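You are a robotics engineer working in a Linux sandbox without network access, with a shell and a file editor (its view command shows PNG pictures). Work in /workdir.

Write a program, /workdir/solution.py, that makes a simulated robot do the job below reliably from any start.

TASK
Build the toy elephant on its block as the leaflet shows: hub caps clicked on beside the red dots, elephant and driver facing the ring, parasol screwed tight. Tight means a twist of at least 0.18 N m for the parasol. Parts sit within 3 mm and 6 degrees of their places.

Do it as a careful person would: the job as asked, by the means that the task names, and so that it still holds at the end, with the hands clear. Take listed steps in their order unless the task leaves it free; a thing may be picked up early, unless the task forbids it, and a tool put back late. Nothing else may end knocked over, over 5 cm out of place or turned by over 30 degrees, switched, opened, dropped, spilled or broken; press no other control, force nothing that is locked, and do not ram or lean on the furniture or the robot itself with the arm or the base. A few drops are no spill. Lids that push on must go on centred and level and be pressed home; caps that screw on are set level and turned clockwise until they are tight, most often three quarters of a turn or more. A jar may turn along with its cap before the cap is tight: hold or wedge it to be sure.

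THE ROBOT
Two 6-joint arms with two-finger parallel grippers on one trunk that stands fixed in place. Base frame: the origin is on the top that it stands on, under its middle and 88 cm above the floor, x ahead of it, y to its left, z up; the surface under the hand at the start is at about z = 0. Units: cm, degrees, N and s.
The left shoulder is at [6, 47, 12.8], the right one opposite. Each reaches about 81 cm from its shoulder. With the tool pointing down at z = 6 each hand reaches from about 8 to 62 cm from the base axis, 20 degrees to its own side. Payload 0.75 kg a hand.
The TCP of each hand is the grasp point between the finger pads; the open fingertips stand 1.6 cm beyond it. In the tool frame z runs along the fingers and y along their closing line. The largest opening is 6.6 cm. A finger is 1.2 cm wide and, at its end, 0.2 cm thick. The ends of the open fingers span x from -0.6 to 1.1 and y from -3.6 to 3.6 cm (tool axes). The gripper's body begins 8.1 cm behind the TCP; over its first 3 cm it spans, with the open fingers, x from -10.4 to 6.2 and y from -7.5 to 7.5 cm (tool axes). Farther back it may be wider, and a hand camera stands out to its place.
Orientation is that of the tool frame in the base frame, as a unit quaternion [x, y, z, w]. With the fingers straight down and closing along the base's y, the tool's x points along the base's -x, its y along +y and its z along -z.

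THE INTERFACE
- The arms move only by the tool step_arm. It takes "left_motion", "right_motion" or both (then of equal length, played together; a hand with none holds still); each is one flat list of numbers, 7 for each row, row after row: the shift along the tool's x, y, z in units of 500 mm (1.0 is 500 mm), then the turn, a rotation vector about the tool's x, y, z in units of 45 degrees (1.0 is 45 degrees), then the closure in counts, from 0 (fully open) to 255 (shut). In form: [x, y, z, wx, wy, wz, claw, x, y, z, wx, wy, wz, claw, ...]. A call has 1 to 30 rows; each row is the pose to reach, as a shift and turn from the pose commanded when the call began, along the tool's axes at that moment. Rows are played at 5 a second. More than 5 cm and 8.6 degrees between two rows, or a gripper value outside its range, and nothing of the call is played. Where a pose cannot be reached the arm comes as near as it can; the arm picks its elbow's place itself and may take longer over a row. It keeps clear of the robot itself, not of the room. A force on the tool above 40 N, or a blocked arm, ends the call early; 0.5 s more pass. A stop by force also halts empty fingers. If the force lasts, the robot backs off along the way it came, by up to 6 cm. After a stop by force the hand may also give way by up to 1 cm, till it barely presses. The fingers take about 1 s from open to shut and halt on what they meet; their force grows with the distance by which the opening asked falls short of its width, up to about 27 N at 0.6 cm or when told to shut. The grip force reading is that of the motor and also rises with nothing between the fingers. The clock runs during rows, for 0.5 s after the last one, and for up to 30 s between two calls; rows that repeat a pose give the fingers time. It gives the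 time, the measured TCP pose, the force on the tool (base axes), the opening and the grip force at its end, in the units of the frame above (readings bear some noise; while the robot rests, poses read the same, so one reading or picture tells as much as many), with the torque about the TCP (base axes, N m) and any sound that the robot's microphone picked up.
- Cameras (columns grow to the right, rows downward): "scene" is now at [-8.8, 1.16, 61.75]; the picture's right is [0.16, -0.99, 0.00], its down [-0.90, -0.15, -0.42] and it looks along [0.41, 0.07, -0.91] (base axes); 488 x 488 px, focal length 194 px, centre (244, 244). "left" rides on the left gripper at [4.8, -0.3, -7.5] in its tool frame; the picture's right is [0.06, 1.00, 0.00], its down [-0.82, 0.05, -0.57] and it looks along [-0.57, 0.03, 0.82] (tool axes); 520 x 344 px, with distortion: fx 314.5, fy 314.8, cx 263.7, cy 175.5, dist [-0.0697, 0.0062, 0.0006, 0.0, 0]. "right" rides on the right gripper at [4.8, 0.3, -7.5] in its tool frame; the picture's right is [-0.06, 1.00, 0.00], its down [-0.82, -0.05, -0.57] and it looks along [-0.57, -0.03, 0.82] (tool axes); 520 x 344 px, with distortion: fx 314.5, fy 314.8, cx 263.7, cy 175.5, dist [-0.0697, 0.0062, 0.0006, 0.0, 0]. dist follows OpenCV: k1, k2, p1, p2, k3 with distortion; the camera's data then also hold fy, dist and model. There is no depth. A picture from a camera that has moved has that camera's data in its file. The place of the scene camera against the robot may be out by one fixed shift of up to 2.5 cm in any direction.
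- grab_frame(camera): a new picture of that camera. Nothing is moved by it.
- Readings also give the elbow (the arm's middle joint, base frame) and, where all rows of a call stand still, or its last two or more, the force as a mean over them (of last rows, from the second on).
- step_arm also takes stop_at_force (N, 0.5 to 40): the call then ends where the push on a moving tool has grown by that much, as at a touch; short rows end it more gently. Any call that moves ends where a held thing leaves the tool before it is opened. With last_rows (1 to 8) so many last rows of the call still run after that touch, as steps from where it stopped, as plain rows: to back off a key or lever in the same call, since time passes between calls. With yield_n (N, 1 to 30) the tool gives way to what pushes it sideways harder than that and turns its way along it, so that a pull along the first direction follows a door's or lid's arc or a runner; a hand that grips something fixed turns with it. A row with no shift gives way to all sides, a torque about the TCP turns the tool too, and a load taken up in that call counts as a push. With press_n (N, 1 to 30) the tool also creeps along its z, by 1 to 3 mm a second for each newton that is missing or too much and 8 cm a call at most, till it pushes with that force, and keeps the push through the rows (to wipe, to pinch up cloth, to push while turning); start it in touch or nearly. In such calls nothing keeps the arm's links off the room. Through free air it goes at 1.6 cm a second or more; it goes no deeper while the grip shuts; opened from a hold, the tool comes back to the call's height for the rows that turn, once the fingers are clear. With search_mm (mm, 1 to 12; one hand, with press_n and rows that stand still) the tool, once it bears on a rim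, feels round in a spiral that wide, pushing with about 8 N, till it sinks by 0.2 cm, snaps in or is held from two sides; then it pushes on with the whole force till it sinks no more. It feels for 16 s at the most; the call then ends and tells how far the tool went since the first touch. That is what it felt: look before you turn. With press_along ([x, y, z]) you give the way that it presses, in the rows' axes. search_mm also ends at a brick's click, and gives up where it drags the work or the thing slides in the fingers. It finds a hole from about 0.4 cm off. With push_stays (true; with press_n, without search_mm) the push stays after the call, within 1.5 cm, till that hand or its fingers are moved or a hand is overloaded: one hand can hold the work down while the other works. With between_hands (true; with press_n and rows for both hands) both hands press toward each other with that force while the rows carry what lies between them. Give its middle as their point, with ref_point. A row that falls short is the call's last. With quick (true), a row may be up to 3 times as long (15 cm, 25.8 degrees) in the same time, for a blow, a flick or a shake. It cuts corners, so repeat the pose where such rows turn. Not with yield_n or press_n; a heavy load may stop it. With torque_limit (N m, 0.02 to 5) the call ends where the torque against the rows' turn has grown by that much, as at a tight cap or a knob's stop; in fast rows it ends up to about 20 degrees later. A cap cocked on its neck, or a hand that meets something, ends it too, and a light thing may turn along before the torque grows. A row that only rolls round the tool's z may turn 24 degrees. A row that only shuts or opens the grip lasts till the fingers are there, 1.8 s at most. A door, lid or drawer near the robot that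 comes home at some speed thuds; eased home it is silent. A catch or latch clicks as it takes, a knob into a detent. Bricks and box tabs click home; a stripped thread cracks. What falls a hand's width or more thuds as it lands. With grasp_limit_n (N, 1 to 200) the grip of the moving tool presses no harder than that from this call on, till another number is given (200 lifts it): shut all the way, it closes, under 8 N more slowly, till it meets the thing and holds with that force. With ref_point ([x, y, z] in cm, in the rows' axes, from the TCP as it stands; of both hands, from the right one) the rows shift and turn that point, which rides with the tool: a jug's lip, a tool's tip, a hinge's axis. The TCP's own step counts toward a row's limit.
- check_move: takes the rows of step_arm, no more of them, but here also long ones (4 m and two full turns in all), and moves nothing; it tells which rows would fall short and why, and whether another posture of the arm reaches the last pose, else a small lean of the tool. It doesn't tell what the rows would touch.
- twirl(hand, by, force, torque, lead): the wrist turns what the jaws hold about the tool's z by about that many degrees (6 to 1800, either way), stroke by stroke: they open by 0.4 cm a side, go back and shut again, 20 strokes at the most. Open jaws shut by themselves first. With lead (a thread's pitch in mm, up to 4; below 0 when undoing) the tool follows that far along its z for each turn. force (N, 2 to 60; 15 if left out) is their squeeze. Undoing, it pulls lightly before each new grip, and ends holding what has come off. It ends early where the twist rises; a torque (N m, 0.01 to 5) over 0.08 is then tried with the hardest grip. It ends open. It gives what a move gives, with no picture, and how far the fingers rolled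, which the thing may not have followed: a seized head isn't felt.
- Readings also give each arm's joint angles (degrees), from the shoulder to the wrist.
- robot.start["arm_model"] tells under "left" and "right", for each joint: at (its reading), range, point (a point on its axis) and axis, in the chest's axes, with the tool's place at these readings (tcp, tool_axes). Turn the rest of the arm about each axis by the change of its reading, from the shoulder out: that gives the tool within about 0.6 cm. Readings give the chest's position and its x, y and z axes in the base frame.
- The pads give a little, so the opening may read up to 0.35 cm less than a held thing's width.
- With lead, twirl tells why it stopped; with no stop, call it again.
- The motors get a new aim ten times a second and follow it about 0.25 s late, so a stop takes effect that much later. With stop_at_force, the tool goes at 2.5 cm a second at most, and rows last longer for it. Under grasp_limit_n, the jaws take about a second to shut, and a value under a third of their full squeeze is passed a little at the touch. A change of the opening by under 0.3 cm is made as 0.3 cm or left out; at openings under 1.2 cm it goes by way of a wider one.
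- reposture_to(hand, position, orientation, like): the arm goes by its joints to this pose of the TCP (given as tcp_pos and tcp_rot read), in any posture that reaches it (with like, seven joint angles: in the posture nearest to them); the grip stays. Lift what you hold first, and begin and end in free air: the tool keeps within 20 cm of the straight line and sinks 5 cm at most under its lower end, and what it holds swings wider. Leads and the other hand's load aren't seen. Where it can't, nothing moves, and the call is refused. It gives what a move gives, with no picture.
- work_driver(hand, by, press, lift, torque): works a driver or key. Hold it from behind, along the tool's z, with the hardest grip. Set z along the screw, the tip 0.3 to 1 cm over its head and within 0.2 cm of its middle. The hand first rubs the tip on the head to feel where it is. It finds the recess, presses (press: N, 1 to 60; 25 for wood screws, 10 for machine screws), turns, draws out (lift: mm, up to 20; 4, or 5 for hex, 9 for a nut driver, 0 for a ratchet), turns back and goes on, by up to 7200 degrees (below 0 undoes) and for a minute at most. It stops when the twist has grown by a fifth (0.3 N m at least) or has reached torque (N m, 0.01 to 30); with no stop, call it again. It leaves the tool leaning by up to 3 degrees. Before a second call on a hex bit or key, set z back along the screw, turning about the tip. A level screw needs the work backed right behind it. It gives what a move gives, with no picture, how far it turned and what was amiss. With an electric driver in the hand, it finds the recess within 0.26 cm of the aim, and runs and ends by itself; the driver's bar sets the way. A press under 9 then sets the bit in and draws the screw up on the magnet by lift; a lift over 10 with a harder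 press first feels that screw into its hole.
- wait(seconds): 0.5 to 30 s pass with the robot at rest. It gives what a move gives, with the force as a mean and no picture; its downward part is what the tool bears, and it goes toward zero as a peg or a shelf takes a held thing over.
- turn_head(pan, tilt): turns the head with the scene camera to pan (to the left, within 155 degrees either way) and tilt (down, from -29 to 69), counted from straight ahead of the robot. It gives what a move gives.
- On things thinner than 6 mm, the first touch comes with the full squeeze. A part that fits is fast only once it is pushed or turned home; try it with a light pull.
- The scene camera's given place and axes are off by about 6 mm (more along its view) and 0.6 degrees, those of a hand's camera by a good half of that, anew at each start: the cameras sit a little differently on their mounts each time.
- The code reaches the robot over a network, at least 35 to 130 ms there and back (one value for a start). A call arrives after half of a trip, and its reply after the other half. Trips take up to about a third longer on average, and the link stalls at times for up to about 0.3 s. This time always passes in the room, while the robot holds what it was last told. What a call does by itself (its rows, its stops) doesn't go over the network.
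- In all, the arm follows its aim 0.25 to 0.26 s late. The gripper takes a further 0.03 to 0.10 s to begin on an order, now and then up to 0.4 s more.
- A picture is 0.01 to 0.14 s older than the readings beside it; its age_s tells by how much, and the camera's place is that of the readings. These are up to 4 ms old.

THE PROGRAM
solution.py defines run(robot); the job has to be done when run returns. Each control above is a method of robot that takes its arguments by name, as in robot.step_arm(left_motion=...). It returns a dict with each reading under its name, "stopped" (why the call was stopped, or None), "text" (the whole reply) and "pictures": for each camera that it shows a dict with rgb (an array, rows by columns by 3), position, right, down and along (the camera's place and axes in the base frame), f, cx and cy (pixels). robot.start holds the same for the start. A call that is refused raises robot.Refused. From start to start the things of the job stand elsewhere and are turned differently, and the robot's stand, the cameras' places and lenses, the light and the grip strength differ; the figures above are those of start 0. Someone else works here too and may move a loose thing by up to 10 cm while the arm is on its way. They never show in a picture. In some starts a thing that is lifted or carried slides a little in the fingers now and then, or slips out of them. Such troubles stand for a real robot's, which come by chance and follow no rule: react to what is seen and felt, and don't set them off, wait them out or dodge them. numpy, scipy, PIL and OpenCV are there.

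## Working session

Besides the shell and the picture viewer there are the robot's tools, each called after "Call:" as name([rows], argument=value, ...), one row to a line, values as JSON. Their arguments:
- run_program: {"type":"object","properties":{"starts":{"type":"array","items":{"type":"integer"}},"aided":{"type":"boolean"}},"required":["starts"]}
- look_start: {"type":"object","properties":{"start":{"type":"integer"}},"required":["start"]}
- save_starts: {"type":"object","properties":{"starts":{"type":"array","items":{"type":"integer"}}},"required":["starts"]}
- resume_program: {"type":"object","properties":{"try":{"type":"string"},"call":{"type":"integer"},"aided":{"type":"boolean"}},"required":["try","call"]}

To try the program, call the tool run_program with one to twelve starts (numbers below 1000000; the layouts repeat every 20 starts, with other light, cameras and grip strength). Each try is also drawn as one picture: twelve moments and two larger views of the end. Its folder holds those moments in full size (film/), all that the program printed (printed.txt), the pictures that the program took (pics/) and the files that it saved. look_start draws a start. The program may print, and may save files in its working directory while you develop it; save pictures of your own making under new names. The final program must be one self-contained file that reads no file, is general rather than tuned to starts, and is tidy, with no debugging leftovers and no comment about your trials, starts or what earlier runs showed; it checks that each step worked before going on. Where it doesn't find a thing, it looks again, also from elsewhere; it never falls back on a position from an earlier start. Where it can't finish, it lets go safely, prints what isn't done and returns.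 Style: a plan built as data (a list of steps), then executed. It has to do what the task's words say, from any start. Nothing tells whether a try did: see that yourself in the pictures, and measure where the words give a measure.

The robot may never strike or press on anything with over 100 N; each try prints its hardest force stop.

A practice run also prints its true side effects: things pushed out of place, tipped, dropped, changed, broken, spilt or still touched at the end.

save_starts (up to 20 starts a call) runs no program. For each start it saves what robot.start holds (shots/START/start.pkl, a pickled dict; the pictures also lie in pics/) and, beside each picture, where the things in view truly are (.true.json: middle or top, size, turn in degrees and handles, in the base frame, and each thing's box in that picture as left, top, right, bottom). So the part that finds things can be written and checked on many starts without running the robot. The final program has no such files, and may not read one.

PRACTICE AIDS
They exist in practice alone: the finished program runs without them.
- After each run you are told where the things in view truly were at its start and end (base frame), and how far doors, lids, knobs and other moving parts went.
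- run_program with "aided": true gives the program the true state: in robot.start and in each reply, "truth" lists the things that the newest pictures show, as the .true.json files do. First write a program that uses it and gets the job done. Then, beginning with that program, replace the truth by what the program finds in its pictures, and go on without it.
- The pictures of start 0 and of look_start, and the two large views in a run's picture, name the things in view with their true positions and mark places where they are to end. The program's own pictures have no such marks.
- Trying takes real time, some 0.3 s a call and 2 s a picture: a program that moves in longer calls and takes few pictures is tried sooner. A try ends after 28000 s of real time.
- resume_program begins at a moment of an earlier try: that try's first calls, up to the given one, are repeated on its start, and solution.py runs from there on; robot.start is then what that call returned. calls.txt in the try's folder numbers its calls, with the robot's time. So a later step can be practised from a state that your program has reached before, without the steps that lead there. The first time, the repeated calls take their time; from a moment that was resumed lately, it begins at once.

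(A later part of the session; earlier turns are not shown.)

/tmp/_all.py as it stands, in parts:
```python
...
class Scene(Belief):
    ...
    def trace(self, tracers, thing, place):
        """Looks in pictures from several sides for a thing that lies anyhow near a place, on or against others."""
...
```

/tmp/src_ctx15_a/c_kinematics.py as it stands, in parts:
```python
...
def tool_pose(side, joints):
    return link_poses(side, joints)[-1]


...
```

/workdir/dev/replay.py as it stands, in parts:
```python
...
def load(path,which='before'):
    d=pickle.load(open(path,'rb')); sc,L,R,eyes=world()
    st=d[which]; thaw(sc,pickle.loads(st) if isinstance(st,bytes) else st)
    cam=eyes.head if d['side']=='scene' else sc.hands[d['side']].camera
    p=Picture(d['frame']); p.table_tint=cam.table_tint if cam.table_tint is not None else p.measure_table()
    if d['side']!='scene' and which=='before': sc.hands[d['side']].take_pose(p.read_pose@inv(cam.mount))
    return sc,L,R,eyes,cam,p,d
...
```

View /tmp/a149.png

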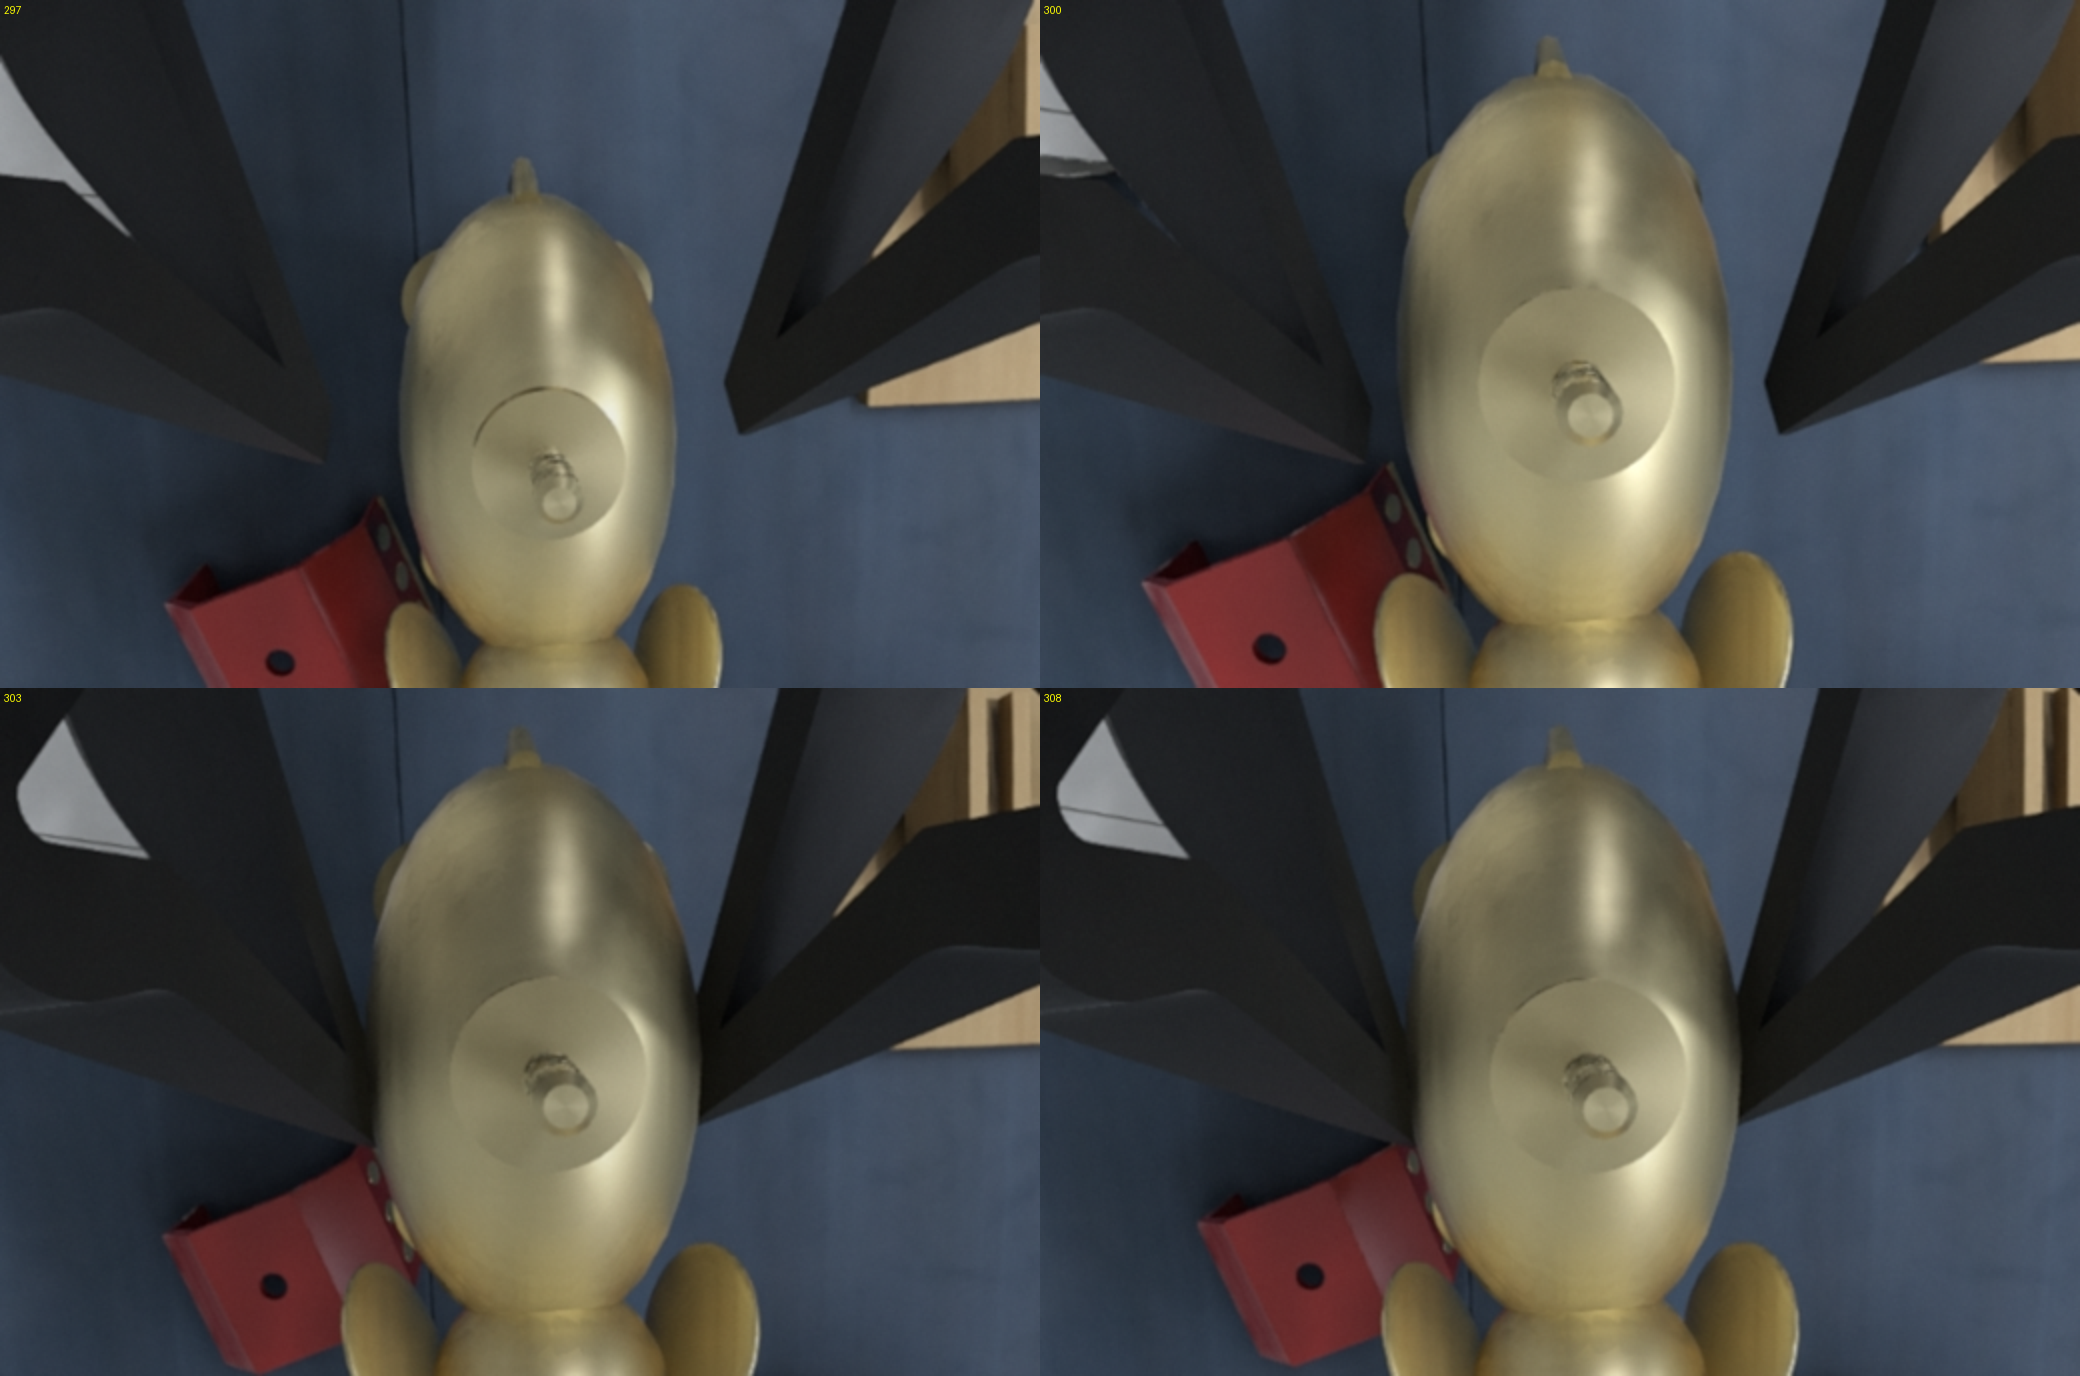

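View /tmp/a144.png

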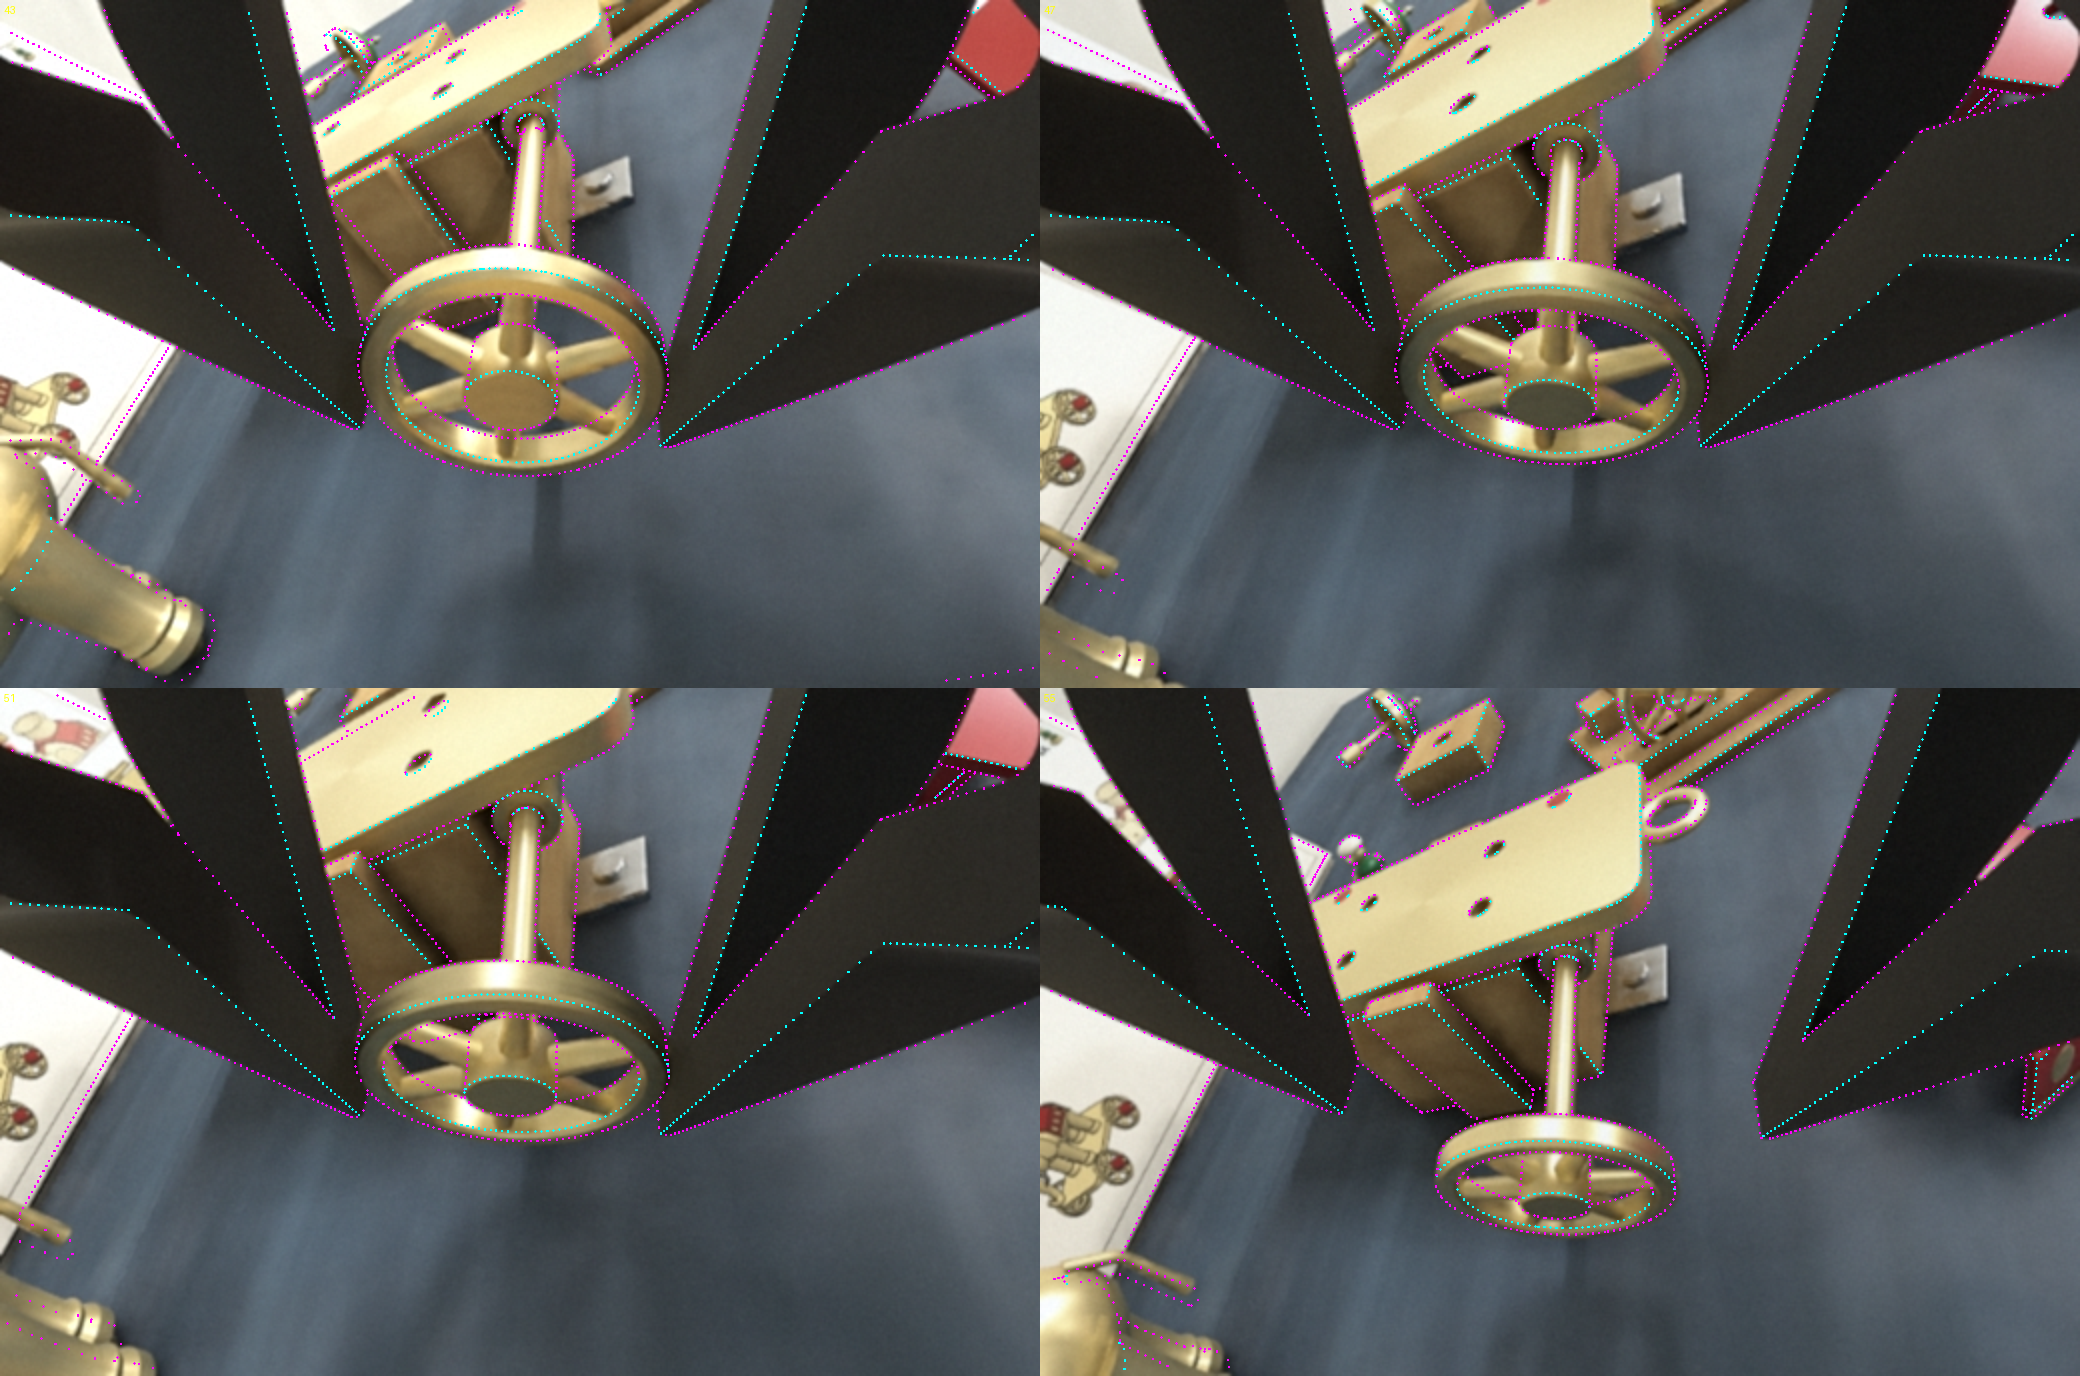

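```bash
cd /workdir; cat > /tmp/tr.py <<'E'
exec(open('/workdir/dev/replay.py').read())
run,a,b=sys.argv[1],int(sys.argv[2]),int(sys.argv[3])
f=open(f'/workdir/runs/{run}/trace.pkl','rb')
while True:
    try: d=pickle.load(f)
    except EOFError: break
    if a<=d['call']<=b:
        print(d['call'],d['side'],d['done'],'n',d['n'],'q',d['q'].round(1),'first',d['first'].round(1),'last',d['last'].round(1),'F',d['F'].round(1),'M',d['M'].round(2),d['held'],'pos',tool_pose(d['side'],d['q'])[:3,3].round(1),'lastpos',tool_pose(d['side'],d['last'])[:3,3].round(1))
E
python3 /tmp/tr.py 058_start149 294 335; sed -n 436,437p runs/058_start149/log.txt | cut -c1-1500; python3 /tmp/tr.py 058_start144 36 52;  sed -n 62p runs/058_start144/log.txt | cut -c1-1500; cat src/c_kinematics.py
```

```text
294 right True n 30 q [ 65.2  45.2  55.3  22.2  42.3 140. ] first [ -0.1 -25.2  99.4   0.6 105.   -0.1] last [ 65.   43.   55.2  22.4  42.4 139.5] F [-3.9 -7.5 -3.6] M [ 0.36 -0.09 -0.16] None pos [29.6 16.2  9.3] lastpos [29.8 16.2 11.9]
296 right True n 8 q [ 65.4  48.4  51.   21.3  43.1 140.8] first [ 65.3  44.8  54.3  21.8  42.8 140.1] last [ 65.4  46.5  51.   21.7  42.9 140.7] F [-2.7 -5.8 -2.5] M [ 0.18 -0.03 -0.04] None pos [29.9 17.1  8.4] lastpos [29.9 17.4 10.8]
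298 right True n 3 q [ 65.4  48.4  51.   21.3  43.2 140.8] first [ 65.4  46.5  51.   21.7  42.9 140.7] last [ 65.4  46.5  51.   21.7  42.9 140.7] F [ 2.2  3.4 -1.1] M [0.07 0.   0.  ] None pos [29.9 17.1  8.4] lastpos [29.9 17.4 10.8]
299 right True n 10 q [ 66.1  53.4  44.9  20.8  44.3 142.1] first [ 65.5  47.8  50.5  21.3  43.3 140.9] last [ 66.   51.2  45.1  21.   43.7 141.9] F [-0.5  1.5 -1.3] M [-0.07 -0.11 -0.01] None pos [29.6 18.6  6.6] lastpos [29.9 18.8  9.2]
301 right True n 3 q [ 66.   53.4  44.9  21.   44.2 142. ] first [ 66.   51.2  45.1  21.   43.7 141.9] last [ 66.   51.2  45.1  21.   43.7 141.9] F [-4.3 -8.4 -0.7] M [ 0.44 -0.05 -0.16] None pos [29.7 18.6  6.6] lastpos [29.9 18.8  9.2]
302 right True n 12 q [ 66.   52.8  39.9  18.6  50.6 145.4] first [ 66.   50.   44.5  21.   44.3 142. ] last [ 66.   50.   39.7  19.2  50.1 145. ] F [ -5.7 -12.   -8.4] M [ 0.21 -0.26 -0.12] elephant pos [29.7 18.4  9.5] lastpos [29.8 18.7 13.3]
306 right False n 29 q [ 64.8  52.   43.4  19.6  56.3 136.3] first [ 65.9  49.2  39.7  18.9  50.8 145.1] last [ 54.   28.5  71.2  31.5 100.3  51.9] F [ 6.  13.5 -2.2] M [-0.31  0.17  0.14] elephant pos [29.3 15.8  7.1] lastpos [22.8 -6.4 15.4]
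307 right True n 9 q [ 65.8  54.4  37.4  19.4  51.7 144.4] first [ 64.9  51.2  43.   19.9  56.  136.2] last [ 65.7  51.9  37.3  19.9  51.1 144.2] F [-0.2 -0.5 -5.4] M [ 0.02 -0.08 -0.07] elephant pos [29.9 18.7  9.2] lastpos [30.  19.  12.6]
309 right True n 9 q [ 65.7  54.7  42.   21.1  46.8 142.1] first [ 65.6  51.   37.2  19.8  51.4 144.1] last [ 65.6  52.3  41.1  21.3  46.8 142.1] F [ 0.3  1.7 -5.5] M [ 0.18 -0.15 -0.11] elephant pos [29.9 18.7  6.7] lastpos [30.2 19.1 10.3]
310 right True n 7 q [ 65.6  54.7  41.8  21.1  47.  142. ] first [ 65.6  52.1  41.5  21.3  46.7 142. ] last [ 65.6  52.3  41.   21.3  46.9 142.1] F [ 5.3 12.6 -2.8] M [-0.37  0.    0.08] elephant pos [30.  18.7  6.8] lastpos [30.2 19.1 10.3]
311 right True n 7 q [ 65.6  54.7  40.9  21.2  47.5 142. ] first [ 65.6  52.1  41.2  21.3  46.9 142. ] last [ 65.6  52.3  40.9  21.3  46.9 142.2] F [ 7.  15.2 -1.2] M [-0.43  0.07  0.14] elephant pos [30.  18.8  7.3] lastpos [30.2 19.1 10.4]
312 right True n 7 q [ 65.6  55.1  41.7  21.8  46.1 141.4] first [ 65.6  53.8  40.8  21.6  47.1 141.9] last [ 65.7  54.1  42.   21.9  45.7 141.5] F [4.3 8.3 5.8] M [-0.44 -0.04  0.21] elephant pos [30.1 18.9  6.6] lastpos [30.  19.1  7.7]
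313 right True n 5 q [ 65.6  55.1  41.7  21.8  46.4 141.4] first [ 65.7  53.9  42.   21.9  45.7 141.5] last [ 65.5  52.7  41.4  22.1  45.9 141.4] F [-5.2 -9.2 -5.9] M [ 0.38 -0.29 -0.14] elephant pos [30.  18.9  6.6] lastpos [30.2 19.2  9.8]
314 right True n 3 q [ 65.5  55.   41.8  22.   45.9 141.3] first [ 65.5  52.7  41.4  22.1  45.9 141.4] last [ 65.5  52.7  41.4  22.1  45.9 141.4] F [ 1.7  5.4 -2.7] M [ 0.22 -0.11 -0.11] None pos [30.1 18.9  6.7] lastpos [30.2 19.2  9.8]
315 right True n 11 q [ 64.3  45.6  52.8  23.6  44.2 138.7] first [ 65.3  51.2  41.8  22.5  45.5 141.1] last [ 64.3  44.1  52.2  23.9  44.3 138.7] F [ -5.4 -12.3  -4.6] M [ 0.34 -0.06 -0.16] None pos [30.3 16.3 10.4] lastpos [30.3 16.5 12.6]
317 right True n 30 q [ -0.1 -25.2 100.    0.1 104.7   0. ] first [ 64.2  42.3  52.5  23.3  44.2 138.8] last [ -0.  -25.8  99.6   0.3 104.8  -0. ] F [4.6 0.1 3.9] M [-0.01 -0.03 -0.01] None pos [ 27.8 -47.   30.4] lastpos [ 27.6 -46.9  30.8]
319 right True n 30 q [ 63.6  41.5  65.8  39.6  30.2 -57.3] first [ -0.  -25.5  99.4   0.6 104.4  -0.2] last [ 63.6  39.9  65.3  40.   30.2 -57.7] F [-2.  -3.2 -1.7] M [ 0.09 -0.06 -0.08] None pos [30.1 16.   9.8] lastpos [30.2 16.3 12.1]
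321 right True n 9 q [ 64.2  45.4  61.   37.6  30.9 -54.9] first [ 63.7  41.1  65.1  39.7  30.5 -57.4] last [ 64.3  43.8  60.4  38.2  30.9 -55.2] F [-1.2 -4.2 -3.1] M [ 0.22 -0.12 -0.15] None pos [30.1 17.4  8.4] lastpos [30.1 17.7 11. ]
323 right True n 3 q [ 64.2  45.4  61.   37.7  30.8 -55. ] first [ 64.3  43.8  60.4  38.2  30.9 -55.2] last [ 64.3  43.8  60.4  38.2  30.9 -55.2] F [-1.  -1.  -2.9] M [ 0.23 -0.1  -0.16] None pos [30.1 17.4  8.5] lastpos [30.1 17.7 11. ]
324 right True n 10 q [ 64.9  50.5  54.3  36.2  31.9 -52.9] first [ 64.4  45.   60.3  37.9  30.9 -55. ] last [ 65.   48.6  54.1  36.3  31.6 -52.6] F [ 2.   4.7 -0.9] M [-0.34  0.13  0.26] None pos [30.1 19.2  7. ] lastpos [30.1 19.5  9.7]
326 right True n 7 q [ 65.   50.2  54.7  36.6  31.4 -53. ] first [ 65.   47.3  54.1  36.4  31.8 -52.7] last [ 65.1  48.5  54.3  36.4  31.5 -52.6] F [ 1.2  1.  -0.8] M [-0.02  0.08  0.  ] None pos [30.1 19.2  7.3] lastpos [30.1 19.5  9.7]
327 right True n 7 q [ 65.   50.3  54.7  36.5  31.6 -52.8] first [ 65.1  49.7  54.2  36.7  31.4 -52.7] last [ 65.1  48.5  54.3  36.4  31.5 -52.5] F [ 1.5  2.4 -1. ] M [-0.04  0.16  0.07] None pos [30.  19.2  7. ] lastpos [30.  19.5  9.6]
328 right True n 3 q [ 65.   50.3  54.8  36.4  31.6 -52.9] first [ 65.1  48.5  54.3  36.4  31.5 -52.5] last [ 65.1  48.5  54.3  36.4  31.5 -52.5] F [-3.1 -4.9  0. ] M [ 0.32 -0.22 -0.23] None pos [30.  19.1  7. ] lastpos [30.  19.5  9.6]
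329 right True n 12 q [ 65.   48.7  51.9  31.7  36.5 -47.1] first [ 65.   47.2  54.2  36.4  31.7 -52.5] last [ 65.   46.1  51.2  32.1  36.2 -47.2] F [ 0.2  0.7 -6.1] M [ 0.05 -0.13 -0.09] elephant pos [29.9 19.   9.7] lastpos [30.  19.3 13.6]
331 right True n 29 q [  51.8   33.5   69.8   38.5  105.  -128.4] first [ 64.9  45.3  51.6  32.3  36.4 -47.5] last [  51.9   31.5   70.    39.2  104.9 -128.4] F [ 4.5  5.  -1.8] M [-0.07 -0.04  0.04] elephant pos [22.7 -6.4 14.1] lastpos [22.4 -6.3 15.6]
333 right True n 8 q [  51.7   34.2   71.7   38.4  103.2 -130.2] first [  51.8   32.9   69.6   38.9  104.8 -128.6] last [  51.8   32.4   71.6   39.   103.1 -130.2] F [ 4.1  4.6 -2.5] M [-0.11 -0.04  0.09] elephant pos [22.6 -6.5 12.6] lastpos [22.4 -6.3 14.1]
335 right True n 8 q [  51.8   34.3   72.3   38.1  102.7 -130.8] first [  51.8   33.5   71.5   38.8  103.1 -130.5] last [  51.8   32.7   72.1   38.9  102.6 -130.7] F [ 1.2  2.  -3.2] M [-0.11 -0.08  0.01] elephant pos [22.5 -6.6 12.2] lastpos [22.4 -6.3 13.6]
[304 619] REPLY step_arm stopped in row 6 (right hand): the force on the tool passed its limit at 40 N (the readings are from after the stop); the commanded pose is now the measured one {'stopped in row 6 (right hand)': 'the force on the tool passed its limit at 40 N (the readings are from after the stop); the commanded pose is now the measured one'}
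[306 621] move right rows/pace 0.75 err [ 6.46 22.25 -6.88] at [29.27 15.19  6.88] F [ 6.  13.5 -2.2] op 4.91
36 left True n 8 q [-62.7  13.8 114.1  38.7  36.   -2. ] first [-63.1  12.1 113.2  35.6  38.1   1.3] last [-62.8  12.7 113.7  39.   35.9  -2.2] F [ 2.  -4.2 -2. ] M [-0.08  0.12 -0.01] front axle pos [32.5 11.5  4.9] lastpos [32.7 11.1  6. ]
38 left True n 8 q [-63.4  15.  112.6  39.   36.8  -2.5] first [-63.   13.8 113.4  39.   36.2  -2.4] last [-63.3  13.6 112.5  39.2  36.4  -2.8] F [ 0.5  2.4 -2.7] M [-0.16  0.07 -0.06] front axle pos [32.6 10.8  4.8] lastpos [32.7 10.4  6. ]
39 left True n 7 q [-63.3  14.8 112.9  39.5  36.3  -3. ] first [-63.3  12.7 112.7  39.2  36.5  -2.7] last [-63.3  13.5 112.5  39.2  36.3  -2.8] F [ 1.6 -2.1 -0.1] M [0.01 0.08 0.08] front axle pos [32.7 10.8  4.9] lastpos [32.7 10.4  6. ]
40 left True n 7 q [-63.4  14.7 112.9  39.3  36.3  -3.4] first [-63.4  13.1 112.5  39.4  36.3  -2.9] last [-63.3  13.5 112.5  39.2  36.3  -2.8] F [ 1.7 -2.4 -1.7] M [-0.06 -0.07  0.05] front axle pos [32.5 10.8  4.9] lastpos [32.7 10.4  6. ]
42 left True n 7 q [-63.7  16.  111.1  38.7  37.   -2.9] first [-63.5  14.6 112.2  38.9  36.4  -3. ] last [-64.1  15.9 110.2  38.6  37.4  -2.5] F [-4.7 13.1  0.3] M [-0.28 -0.09 -0.15] front axle pos [32.7 10.   4.8] lastpos [32.7  9.4  5.4]
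46 left False n 16 q [-65.7  21.6 102.2  36.   43.8  -1.7] first [-63.8  15.9 110.4  38.5  37.1  -2.7] last [-66.7  22.2  99.8  36.2  42.7  -1.7] F [-0.9 -0.2  0.8] M [-0.1  -0.07  0.01] front axle pos [32.9  7.3  4.5] lastpos [32.7  5.2  5.4]
50 left False n 17 q [-66.1  24.1  97.7  33.5  49.6  -0.2] first [-65.8  21.5 101.4  35.7  43.9  -1.4] last [-69.1  30.2  84.9  31.9  56.2   2.2] F [-1.8  2.5 -2. ] M [0.18 0.11 0.35] front axle pos [32.9  7.   4.3] lastpos [32.6  2.1  5.5]
52 left True n 3 q [-66.1  24.1  97.7  33.5  49.6  -0.1] first [-66.1  22.7  97.4  33.7  49.6  -0.1] last [-66.   22.7  97.4  33.4  49.6  -0.1] F [-1.4  1.8 -2.4] M [-0.16 -0.1  -0.17] front axle pos [32.9  7.   4.4] lastpos [33.1  6.7  5.6]
[44 107] REPLY step_arm stopped in row 15 (left hand): the force on the tool passed its limit at 40 N (the readings are from after the stop); the commanded pose is now the measured one {'stopped in row 15 (left hand)': 'the force on the tool passed its limit at 40 N (the readings are from after the stop); the commanded pose is now the measured one'}
# ---------------------------------------------------------------- the arms' geometry
# Joint angles are counted about the z, y, y, z, y and z axes of the links.

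SIDES = ("left", "right")
SHOULDER = {"left": np.array([6, 47, 12.8]), "right": np.array([6, -47, 12.8])}
JOINT_AXES = (2, 1, 1, 2, 1, 2)
LINKS = np.array([(0, 0, 0), (5.955, 0, 30), (0, 0, 30), (0, 0, 0), (0, 0, 0), (0, 0, 19.98)])
JOINT_RANGE = np.array([(-76.5, 76.5), (-45, 70), (12, 158), (-170, 170), (8, 126), (-175, 175)])


def link_poses(side, joints):
    """The poses at the six joints and at the tool, for one or many sets of joint angles."""
    joints = np.radians(joints)
    pose, poses = shift(SHOULDER[side]), []
    for k, axis in enumerate(JOINT_AXES):
        spin = np.tile(np.eye(4), joints.shape[:-1] + (1, 1))
        a, b = (axis + 1) % 3, (axis + 2) % 3
        spin[..., a, a] = spin[..., b, b] = np.cos(joints[..., k])
        spin[..., b, a] = np.sin(joints[..., k])
        spin[..., a, b] = -spin[..., b, a]
        poses.append(pose @ spin)
        pose = poses[-1] @ shift(LINKS[k])
    return poses + [pose]


def tool_pose(side, joints):
    return link_poses(side, joints)[-1]


def joints_for(side, pose):
    """The elbow-up joint angles for one or many tool poses; NaN beyond the arm's reach."""
    x, y, z = np.moveaxis(pose[..., :3, 3] - pose[..., :3, 2] * LINKS[5, 2] - SHOULDER[side], -1, 0)
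    upper, lower, crook = norm(LINKS[1]), LINKS[2, 2], np.arctan2(LINKS[1, 0], LINKS[1, 2])
    cosine = (x * x + y * y + z * z - upper ** 2 - lower ** 2) / (2 * upper * lower)
    bend = np.arccos(np.where(abs(cosine) < 1.03, np.clip(cosine, -1, 1), np.nan))
    lean = np.arctan2(np.hypot(x, y), z) - np.arctan2(lower * np.sin(bend), upper + lower * cosine) - crook
    arm = np.degrees(np.stack([np.arctan2(y, x), lean, bend + crook, 0 * x, 0 * x, 0 * x], -1))
    wrist = np.swapaxes(tool_pose(side, arm), -1, -2)[..., :3, :3] @ pose[..., :3, :3]
    arm[..., 3] = np.degrees(np.arctan2(wrist[..., 1, 2], wrist[..., 0, 2]))
    arm[..., 4] = np.degrees(np.arccos(np.clip(wrist[..., 2, 2], -1, 1)))
    arm[..., 5] = np.degrees(np.arctan2(wrist[..., 2, 1], -wrist[..., 2, 0]))
    return arm


def joint_room(joints):
    """How far the joints are from the nearest end of their ranges."""
    return np.nan_to_num(np.minimum(joints - JOINT_RANGE[:, 0], JOINT_RANGE[:, 1] - joints).min(-1), nan=-99)


def jacobian(side, joints):
    """The tool's shift and turn, along its own axes, for a degree of each joint."""
    *links, tool = link_poses(side, joints)
    axes = np.array([link[:3, axis] for link, axis in zip(links, JOINT_AXES)])
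    arms = tool[:3, 3] - np.array([link[:3, 3] for link in links])
    return np.hstack([np.radians(np.cross(axes, arms)) @ tool[:3, :3], axes @ tool[:3, :3]]).T


def adjoint(pose):
    """Carries a small shift and turn from a pose's own axes to those that the pose is given in."""
    matrix = np.zeros((6, 6))
    matrix[:3, :3] = matrix[3:, 3:] = pose[:3, :3]
    matrix[:3, 3:] = np.radians(np.cross(pose[:3, 3], pose[:3, :3].T).T)
    return matrix
```

```bash
cd /workdir; sed -n 176,272p runs/058_start144/log.txt | grep -v "look " | cut -c1-150 | head -70; cat src/h_eyes.py
```

```text
[119 254] move left rows/pace 0.2 err [-0.08  0.09 -0.11] at [34.48 24.09  3.68] F [-3.9  1.6 -3.2] op 6.60
[121 256] move left rows/pace 0.2 err [ 0.04 -0.01 -0.02] at [34.61 23.98  3.77] F [ 0.4  0.8 -1.6] op 6.60
[122 258] grip left 0.00 -> 4.68 31.5
[123 261] move left rows/pace 0.25 err [-0.09  0.06  0.04] at [34.52 24.03  7.83] F [-5.   0.2 -4.8] op 4.68
[125 265] move left rows/pace 0.75 err [ 0.03  0.04 -0.16] at [42.16 11.43  6.16] F [ 0.1 -0.1 -1.4] op 4.68
[126 265]     tip left 9.29 aside [-0.03  0.    1.28] rot [ 0.34  0.3  -0.28]
[127 267] move left rows/pace 0.3 err [ 0.05  0.03 -0.06] at [42.16 11.34  4.75] F [10.4 -3.9 -2.5] op 4.68
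[128 267]     tip left 9.17 aside [-0.06 -0.   -0.02] rot [-0.05  0.06 -0.38]
[129 270] move left rows/pace 0.15 err [ 0.07 -0.07  0.  ] at [42.19 10.75  4.82] F [-4.   0.9 -2.7] op 4.68
[130 272] move left rows/pace 0.15 err [ 0.03 -0.02 -0.02] at [42.15 10.8   4.8 ] F [14.9 -6.9 -3. ] op 4.68
[131 272]     tip left 8.63 aside [-0.07 -0.    0.07] rot [-0.23 -0.06 -0.35]
[132 276] move left rows/pace 0.12 err [ 0.1   0.4  -0.12] at [42.23 10.33  4.71] F [-16.3  13.1   2.7] op 4.68
[133 276]     tip left 8.24 aside [-0.08 -0.   -0.04] rot [-0.16  0.04  1.01]
[134 279] move left rows/pace 0.15 err [-0.09  0.04 -0.08] at [42.31 10.79  4.77] F [-4.4  3.  -1.3] op 4.68
[135 281] move left rows/pace 0.15 err [ 0.06  0.02 -0.09] at [42.45 10.76  4.76] F [ 0.4 -0.3 -2.7] op 4.68
[136 283] move left rows/pace 0.15 err [ 0.04  0.02 -0.03] at [42.44 10.76  4.82] F [15.8 -7.1 -3.2] op 4.68
[137 283]     tip left 8.67 aside [-0.12  0.    0.05] rot [-0.2  -0.08 -0.04]
[138 287] move left rows/pace 0.12 err [0.04 0.39 0.01] at [42.49 10.23  4.87] F [-21.7  15.8   3.3] op 4.68
[139 287]     tip left 8.21 aside [-0.17  0.    0.09] rot [-0.42  0.04  0.76]
[140 290] move left rows/pace 0.12 err [ 0.14  0.41 -0.11] at [43.04 10.19  4.67] F [-21.9  14.7   1.6] op 4.68
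[141 290]     tip left 8.19 aside [ 0.15 -0.   -0.19] rot [ 0.23 -0.27 -0.13]
[142 292] move left rows/pace 0.12 err [-0.06  0.42 -0.11] at [43.12 10.19  4.66] F [-22.2  15.2   2.3] op 4.68
[143 292]     tip left 8.22 aside [ 0.17 -0.01 -0.18] rot [ 0.36 -0.24  0.02]
[144 294] move left rows/pace 0.12 err [-0.02  0.43 -0.2 ] at [43.16 10.18  4.75] F [-20.4  12.8   2.6] op 4.68
[145 294]     tip left 8.24 aside [ 0.23 -0.01 -0.17] rot [0.67 0.06 0.37]
[146 296] move left rows/pace 0.12 err [ 0.17  0.47 -0.21] at [43.18 10.19  4.74] F [-20.5  15.3   1.7] op 4.68
[147 296]     tip left 8.27 aside [ 0.23 -0.01 -0.16] rot [0.62 0.12 0.34]
[148 299] move left rows/pace 0.12 err [ 0.28  0.48 -0.07] at [43.22 10.2   4.71] F [-0.2  7.7  3.1] op 4.68
[149 299]     tip left 8.25 aside [ 0.23 -0.01 -0.17] rot [ 0.4  -0.16  0.28]
[150 301] move left rows/pace 0.12 err [0.23 0.5  0.02] at [43.28 10.21  4.62] F [-23.1  18.    4.8] op 4.68
[151 301]     tip left 8.25 aside [ 0.25 -0.01 -0.22] rot [ 0.1  -0.26  0.12]
[152 304] move left rows/pace 0.12 err [ 0.07  0.49 -0.01] at [43.31 10.21  4.59] F [-21.8  16.4   4. ] op 4.68
[153 304]     tip left 8.24 aside [ 0.28 -0.01 -0.25] rot [ 0.1  -0.23 -0.05]
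[154 306] move left rows/pace 0.15 err [-0.    0.06  0.21] at [42.98 10.7   5.08] F [ 4.8 -1.9 -2.9] op 4.68
[155 308] move left rows/pace 0.15 err [0.01 0.01 0.15] at [42.99 10.65  5.02] F [-11.    4.   -1.4] op 4.68
[156 310] move left rows/pace 0.15 err [ 0.03 -0.04 -0.09] at [43.   10.6   4.78] F [ 3.9 -2.3 -2.7] op 4.68
[157 312] move left rows/pace 0.15 err [ 0.03 -0.02  0.1 ] at [43.01 10.62  4.97] F [ 5.2 -1.4 -2.6] op 4.68
[158 312]     tip left 8.67 aside [-0.    0.    0.19] rot [-0.18 -0.15  0.17]
[159 314] move left rows/pace 0.15 err [-0.1  -0.03  0.02] at [42.87 10.6   4.9 ] F [-4.   1.  -2.1] op 4.68
[160 316] move left rows/pace 0.15 err [-0.09 -0.02  0.06] at [42.88 10.61  4.94] F [-12.1   4.1  -2.2] op 4.68
[161 318] move left rows/pace 0.15 err [ 0.06  0.06 -0.02] at [43.03 10.69  4.86] F [ 6.5 -2.2 -2. ] op 4.68
[162 320] move left rows/pace 0.15 err [ 0.05  0.04 -0.01] at [43.02 10.67  4.87] F [-4.2  1.9 -3.4] op 4.68
[163 320]     tip left 8.68 aside [-0.03  0.    0.03] rot [ 0.03 -0.03 -0.03]
[164 322] move left rows/pace 0.12 err [ 0.13  0.48 -0.15] at [43.07 10.2   4.73] F [-23.1  18.6   3.5] op 4.68
[165 322]     tip left 8.26 aside [ 0.   -0.   -0.09] rot [-0.07  0.04 -0.21]
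[166 324] move left rows/pace 0.12 err [ 0.21  0.39 -0.12] at [43.16 10.17  4.86] F [-11.8  11.4  -2.8] op 4.68
[167 324]     tip left 8.25 aside [ 0.11 -0.   -0.04] rot [0.4  0.08 0.12]
[168 326] move left rows/pace 0.12 err [-0.08  0.44 -0.15] at [43.25 10.19  4.83] F [-22.6  16.2   2.9] op 4.68
[169 326]     tip left 8.27 aside [ 0.13 -0.01 -0.07] rot [ 0.34  0.22 -0.47]
[170 329] move left rows/pace 0.12 err [ 0.13  0.41 -0.23] at [43.39 10.16  4.95] F [ 4.5  3.9 -7.9] op 4.68
[171 329]     tip left 8.23 aside [ 0.24 -0.01 -0.02] rot [ 0.78  0.19 -0.39]
[172 331] move left rows/pace 0.12 err [ 0.19  0.45 -0.28] at [43.29 10.22  5.02] F [22.8 -5.8 -7.6] op 4.68
[173 331]     tip left 8.26 aside [ 0.16 -0.01  0.01] rot [ 1.04  0.05 -0.07]
[174 333] move left rows/pace 0.12 err [ 0.22  0.48 -0.26] at [43.14 10.25  5.03] F [24.3 -6.7 -7.7] op 4.68
[175 333]     tip left 8.29 aside [ 0.12 -0.01  0.04] rot [ 1.01 -0.09  0.4 ]
[176 336] move left rows/pace 0.12 err [ 0.26  0.46 -0.31] at [43.   10.23  4.88] F [1.1 4.6 0.1] op 4.68
[177 336]     tip left 8.32 aside [-0.01  0.   -0.09] rot [0.91 0.13 0.41]
[178 338] move left rows/pace 0.12 err [ 0.33  0.52 -0.23] at [43.   10.27  4.76] F [1.3 5.5 3.5] op 4.68
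[179 338]     tip left 8.33 aside [-0.06  0.   -0.19] rot [0.73 0.04 0.53]
[180 340] move left rows/pace 0.12 err [ 0.26  0.5  -0.08] at [43.02 10.26  4.72] F [-19.5  14.5   3. ] op 4.68
[181 340]     tip left 8.34 aside [-0.06  0.   -0.22] rot [0.7  0.08 0.52]
[182 342] move left rows/pace 0.12 err [ 0.12  0.52 -0.02] at [43.08 10.25  4.65] F [-21.5  14.9   3.1] op 4.68
[183 342]     tip left 8.31 aside [-0.08  0.   -0.24] rot [ 0.24  0.1  -0.25]
[184 344] move left rows/pace 0.12 err [ 0.04  0.5  -0.1 ] at [43.19 10.24  4.56] F [-18.6  15.1   3.8] op 4.68
[185 344]     tip left 8.30 aside [-0.02  0.   -0.33] rot [ 0.21  0.07 -0.27]
[186 347] move left rows/pace 0.12 err [-0.    0.48 -0.23] at [43.34 10.23  4.57] F [-17.8  15.8   3.3] op 4.68
[187 347]     tip left 8.30 aside [ 0.1  -0.01 -0.33] rot [ 0.31 -0.01 -0.59]
[187 347] TROUBLE the rear axle does not go in
# ---------------------------------------------------------------- looking

DOWN = np.diag([-1.0, 1, -1, 1])


class Eyes:
    """Takes the pictures and keeps the scene true to them."""

    def __init__(self, robot, scene):
        self.robot, self.scene = robot, scene
        self.hands = list(scene.hands.values())
        self.head = scene.add(Camera("scene", np.eye(4)), spread_of(1.4, 0.5))
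        self.finger_looks = dict.fromkeys(SIDES, 0)

    def picture(self, camera):
        picture = Picture(self.robot.grab_frame(camera=camera.name)["pictures"][camera.name])
        if camera is self.head:
            camera.local, camera.mount = picture.read_pose @ inv(camera.mount) @ camera.local, picture.read_pose
        else:
            self.scene.hands[camera.name].take_pose(picture.read_pose @ inv(camera.mount))
        if camera.table_tint is None:
            camera.table_tint = picture.measure_table()
        picture.table_tint = camera.table_tint
        return picture

    def look(self, hand, slacks=None):
        """Measures all that a hand's camera shows; tells for each thing whether it was there."""
        scene, camera = self.scene, hand.camera
        picture = self.last = self.picture(camera)
        if not hand.held and self.finger_looks[hand.side] < 4:
            fit, accept = scene.fit(camera, picture, hand.tool, hand.fingers, [], 0)
            if fit.share > 0.3:
                self.finger_looks[hand.side] += 1
                accept()
        seen = scene.measure_all(camera, picture, slacks or {})
        for thing, there in seen.items():
            telling = thing.fit.points > 40 and not LEAST_SHARE - 0.06 < thing.fit.share < SURE_SHARE
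            if telling or there and thing.fit.share > GOOD_SHARE:
                thing.confirmed = there or (thing.confirmed and thing.name in STEADY)
        return seen

    def viewpoints(self, hands, point, distance, elevation, across, hidden):
        """Postures from which a hand's camera sees a point, as (hand, joints), the best first."""
        options = []
        grid = np.array(list(product(range(0, 360, 15), (-24, -12, 0, 12, 24), (1, 1.25, 1.6))))
        for hand in hands:
            mount = hand.camera.local
            poses = np.array([shift(point) @ rz(turned) @ ry(elevation + raised - 55) @ DOWN
                              @ shift(-mount[:3, 3] - mount[:3, 2] * distance * far) for turned, raised, far in grid])
            joints = hand.joints_to(poses)
            costs = hand.awkwardness(joints) + abs(grid[:, 1]) / 15 + 4 * (grid[:, 2] - 1)
            costs += 0.004 * np.nan_to_num(travel(hand.joints, joints))
            costs += 5 * ((poses @ mount)[:, :3, 2] @ across) ** 2
            options += [(cost, hand, j, pose @ mount) for cost, j, pose in zip(costs, joints, poses) if cost < np.inf]
        for _, hand, joints, camera in sorted(options, key=lambda option: option[0]):
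            blockers = [(shape, inv(camera) @ hand.camera.pose @ pose)
                        for shape, pose in self.scene.bodies(hand.camera, hidden, everything=True)
                        if shape is not hand.fingers or pose[2, 3] > 12]
            if not covered(apply(inv(camera), [point]), blockers, 0.5)[0] and hand.clearance(joints)[0] > 2.0:
                yield hand, joints

    def go_and_see(self, point, distance, elevation, across=np.zeros(3), hidden=(), hands=None):
        """Brings a free hand's camera to bear on a point, if it can across some direction; gives that hand."""
        free = [hand for hand in hands or self.hands if not hand.held]
        for hand, joints in islice(self.viewpoints(free, point, distance, elevation, across, hidden), 6):
            with suppress(NoWay):
                hand.travel_to(joints, 2.0, opening=FULL_OPENING)
                return hand
        return None

    def overview(self, tilt=58):
        """A picture of the whole table, with the hands out of the way."""
        for hand in self.hands:
            hand.park()
        if abs(self.hands[0].reply["head pan, tilt"] - np.array([0, tilt])).max() > 2:
            self.hands[0].call("turn_head", pan=0, tilt=tilt)
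        return self.picture(self.head)

    def confirm(self, thing):
        """Has a close look at where a thing should be, and for it round about."""
        distance = min(19 + thing.shape.radius, 11 + 4 * thing.shape.radius)
        view = dict(point=thing.middle, distance=distance, elevation=55, hidden=self.scene.family(thing))
        nearest = min(self.hands, key=lambda hand: norm(SHOULDER[hand.side] - thing.middle))
        nearest.other.park()
        hand = self.go_and_see(**view, hands=[nearest])
        if not hand:
            nearest.park()
            hand = self.go_and_see(**view)
        thing.confirmed = False
        if hand:
            seen = self.look(hand, {thing: thing.on_table(thing.pose, 0.5, 10)})
            nested = bool(thing.parent and seen.get(thing))
            thing.confirmed |= nested and thing.name in STEADY
            if not thing.confirmed and self.scene.search(hand.camera, self.last, thing, surely=nested):
                self.look(hand)
            else:
                thing.confirmed |= nested
        if not thing.confirmed:
            self.scene.forget(thing)
        return thing.confirmed

    def study(self, thing):
        """Looks closely at a nearly round thing from its side, to tell which way it faces."""
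        for _ in range(3):
            hand = self.go_and_see(thing.middle, 14, 60, thing.pose[:3, 0], [thing])
            if not hand or not self.look(hand, {thing: thing.on_table(thing.pose, 0.4, 5)}).get(thing):
                return
            if abs(self.scene.find_turn(hand.camera, self.last, thing)) < 30:
                return

    def survey(self):
        """Finds everything on the table, or makes sure that it is still where it was."""
        scene = self.scene
        picture = self.overview()
        loose = [thing for thing in scene.things.values() if thing not in scene.family(scene["cart"])[1:]]
        for thing in loose:
            if thing.found and thing.parent is None and thing.name not in STEADY:
                fit = scene.fit(self.head, picture, thing, thing.shape, scene.bodies(self.head, [thing]), 0)[0]
                thing.confirmed &= fit.points < 20 or fit.share > HEAD_SHARE
        for thing in loose:
            if not thing.found and (thing.name not in NESTS or thing.name == "parasol"):
                scene.search(self.head, picture, thing)
        for thing in sorted(loose[1:], key=lambda thing: (thing.parent is not None, thing.middle[1])):
            if thing.found and not thing.confirmed:
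                self.confirm(thing)
        for thing in loose:
            if not thing.found:
                self.hunt(thing)

    def rummage(self, thing, place):
        """Looks from two sides for a thing that has fallen near a place; tells whether it is there."""
        tracers, way = [], np.zeros(3)
        nearest = min(self.hands, key=lambda hand: norm(SHOULDER[hand.side] - place))
        nearest.other.park()
        for elevation in (70, 50):
            hand = self.go_and_see((*place[:2], 2), 25, elevation, way, hands=[nearest])
            if not hand:
                return False
            self.look(hand)
            tracers.append(Tracer(self.last, hand.camera.pose, self.scene.bodies(hand.camera)))
            way = hand.camera.pose[:3, 2]
        return self.scene.trace(tracers, thing, place) and self.confirm(thing)

    def hunt(self, thing):
        """Looks for a thing that is not where it was, from the head and then with the hands."""
        scene, last_place = self.scene, None if thing.new else thing.middle
        scene.forget(thing)
        if thing.name in NESTS and thing.last_seen is None and scene[NESTS[thing.name][0]].found:
            scene.nest(thing, 4)
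            if self.confirm(thing):
                return
        picture = self.overview()
        if scene.search(self.head, picture, thing) and (thing.name == "leaflet" or self.confirm(thing)):
            return
        taken = shadow(picture, scene.bodies(self.head), 1) | ~picture.table_area(self.head.pose)
        places = [place for place, _ in seeds(picture, self.head.pose, thing.shape, taken)][:3]
        grid = [np.array([x, y, 0.0]) for x in (10, 27, 44) for y in range(-38, 39, 19) if np.hypot(x, y) > 12]
        if last_place is not None:
            if self.rummage(thing, last_place):
                return
            places = [last_place * (1, 1, 0), *places]
            grid.sort(key=lambda place: norm(place - last_place))
        for place in places + grid:
            nearest = min(self.hands, key=lambda hand: norm(SHOULDER[hand.side] - place))
            nearest.other.park()
            hand = self.go_and_see(place + Z, 30, 70, hands=[nearest])
            if hand:
                self.look(hand)
                if scene.search(hand.camera, self.last, thing) and self.confirm(thing):
                    return
        fixtures = [scene[name] for name in (*FIXTURES, "block") if scene[name].found]
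        if thing.new or not any(self.rummage(thing, fixture.middle) for fixture in fixtures):
            raise Trouble(f"the {thing.name} is nowhere to be seen")
```

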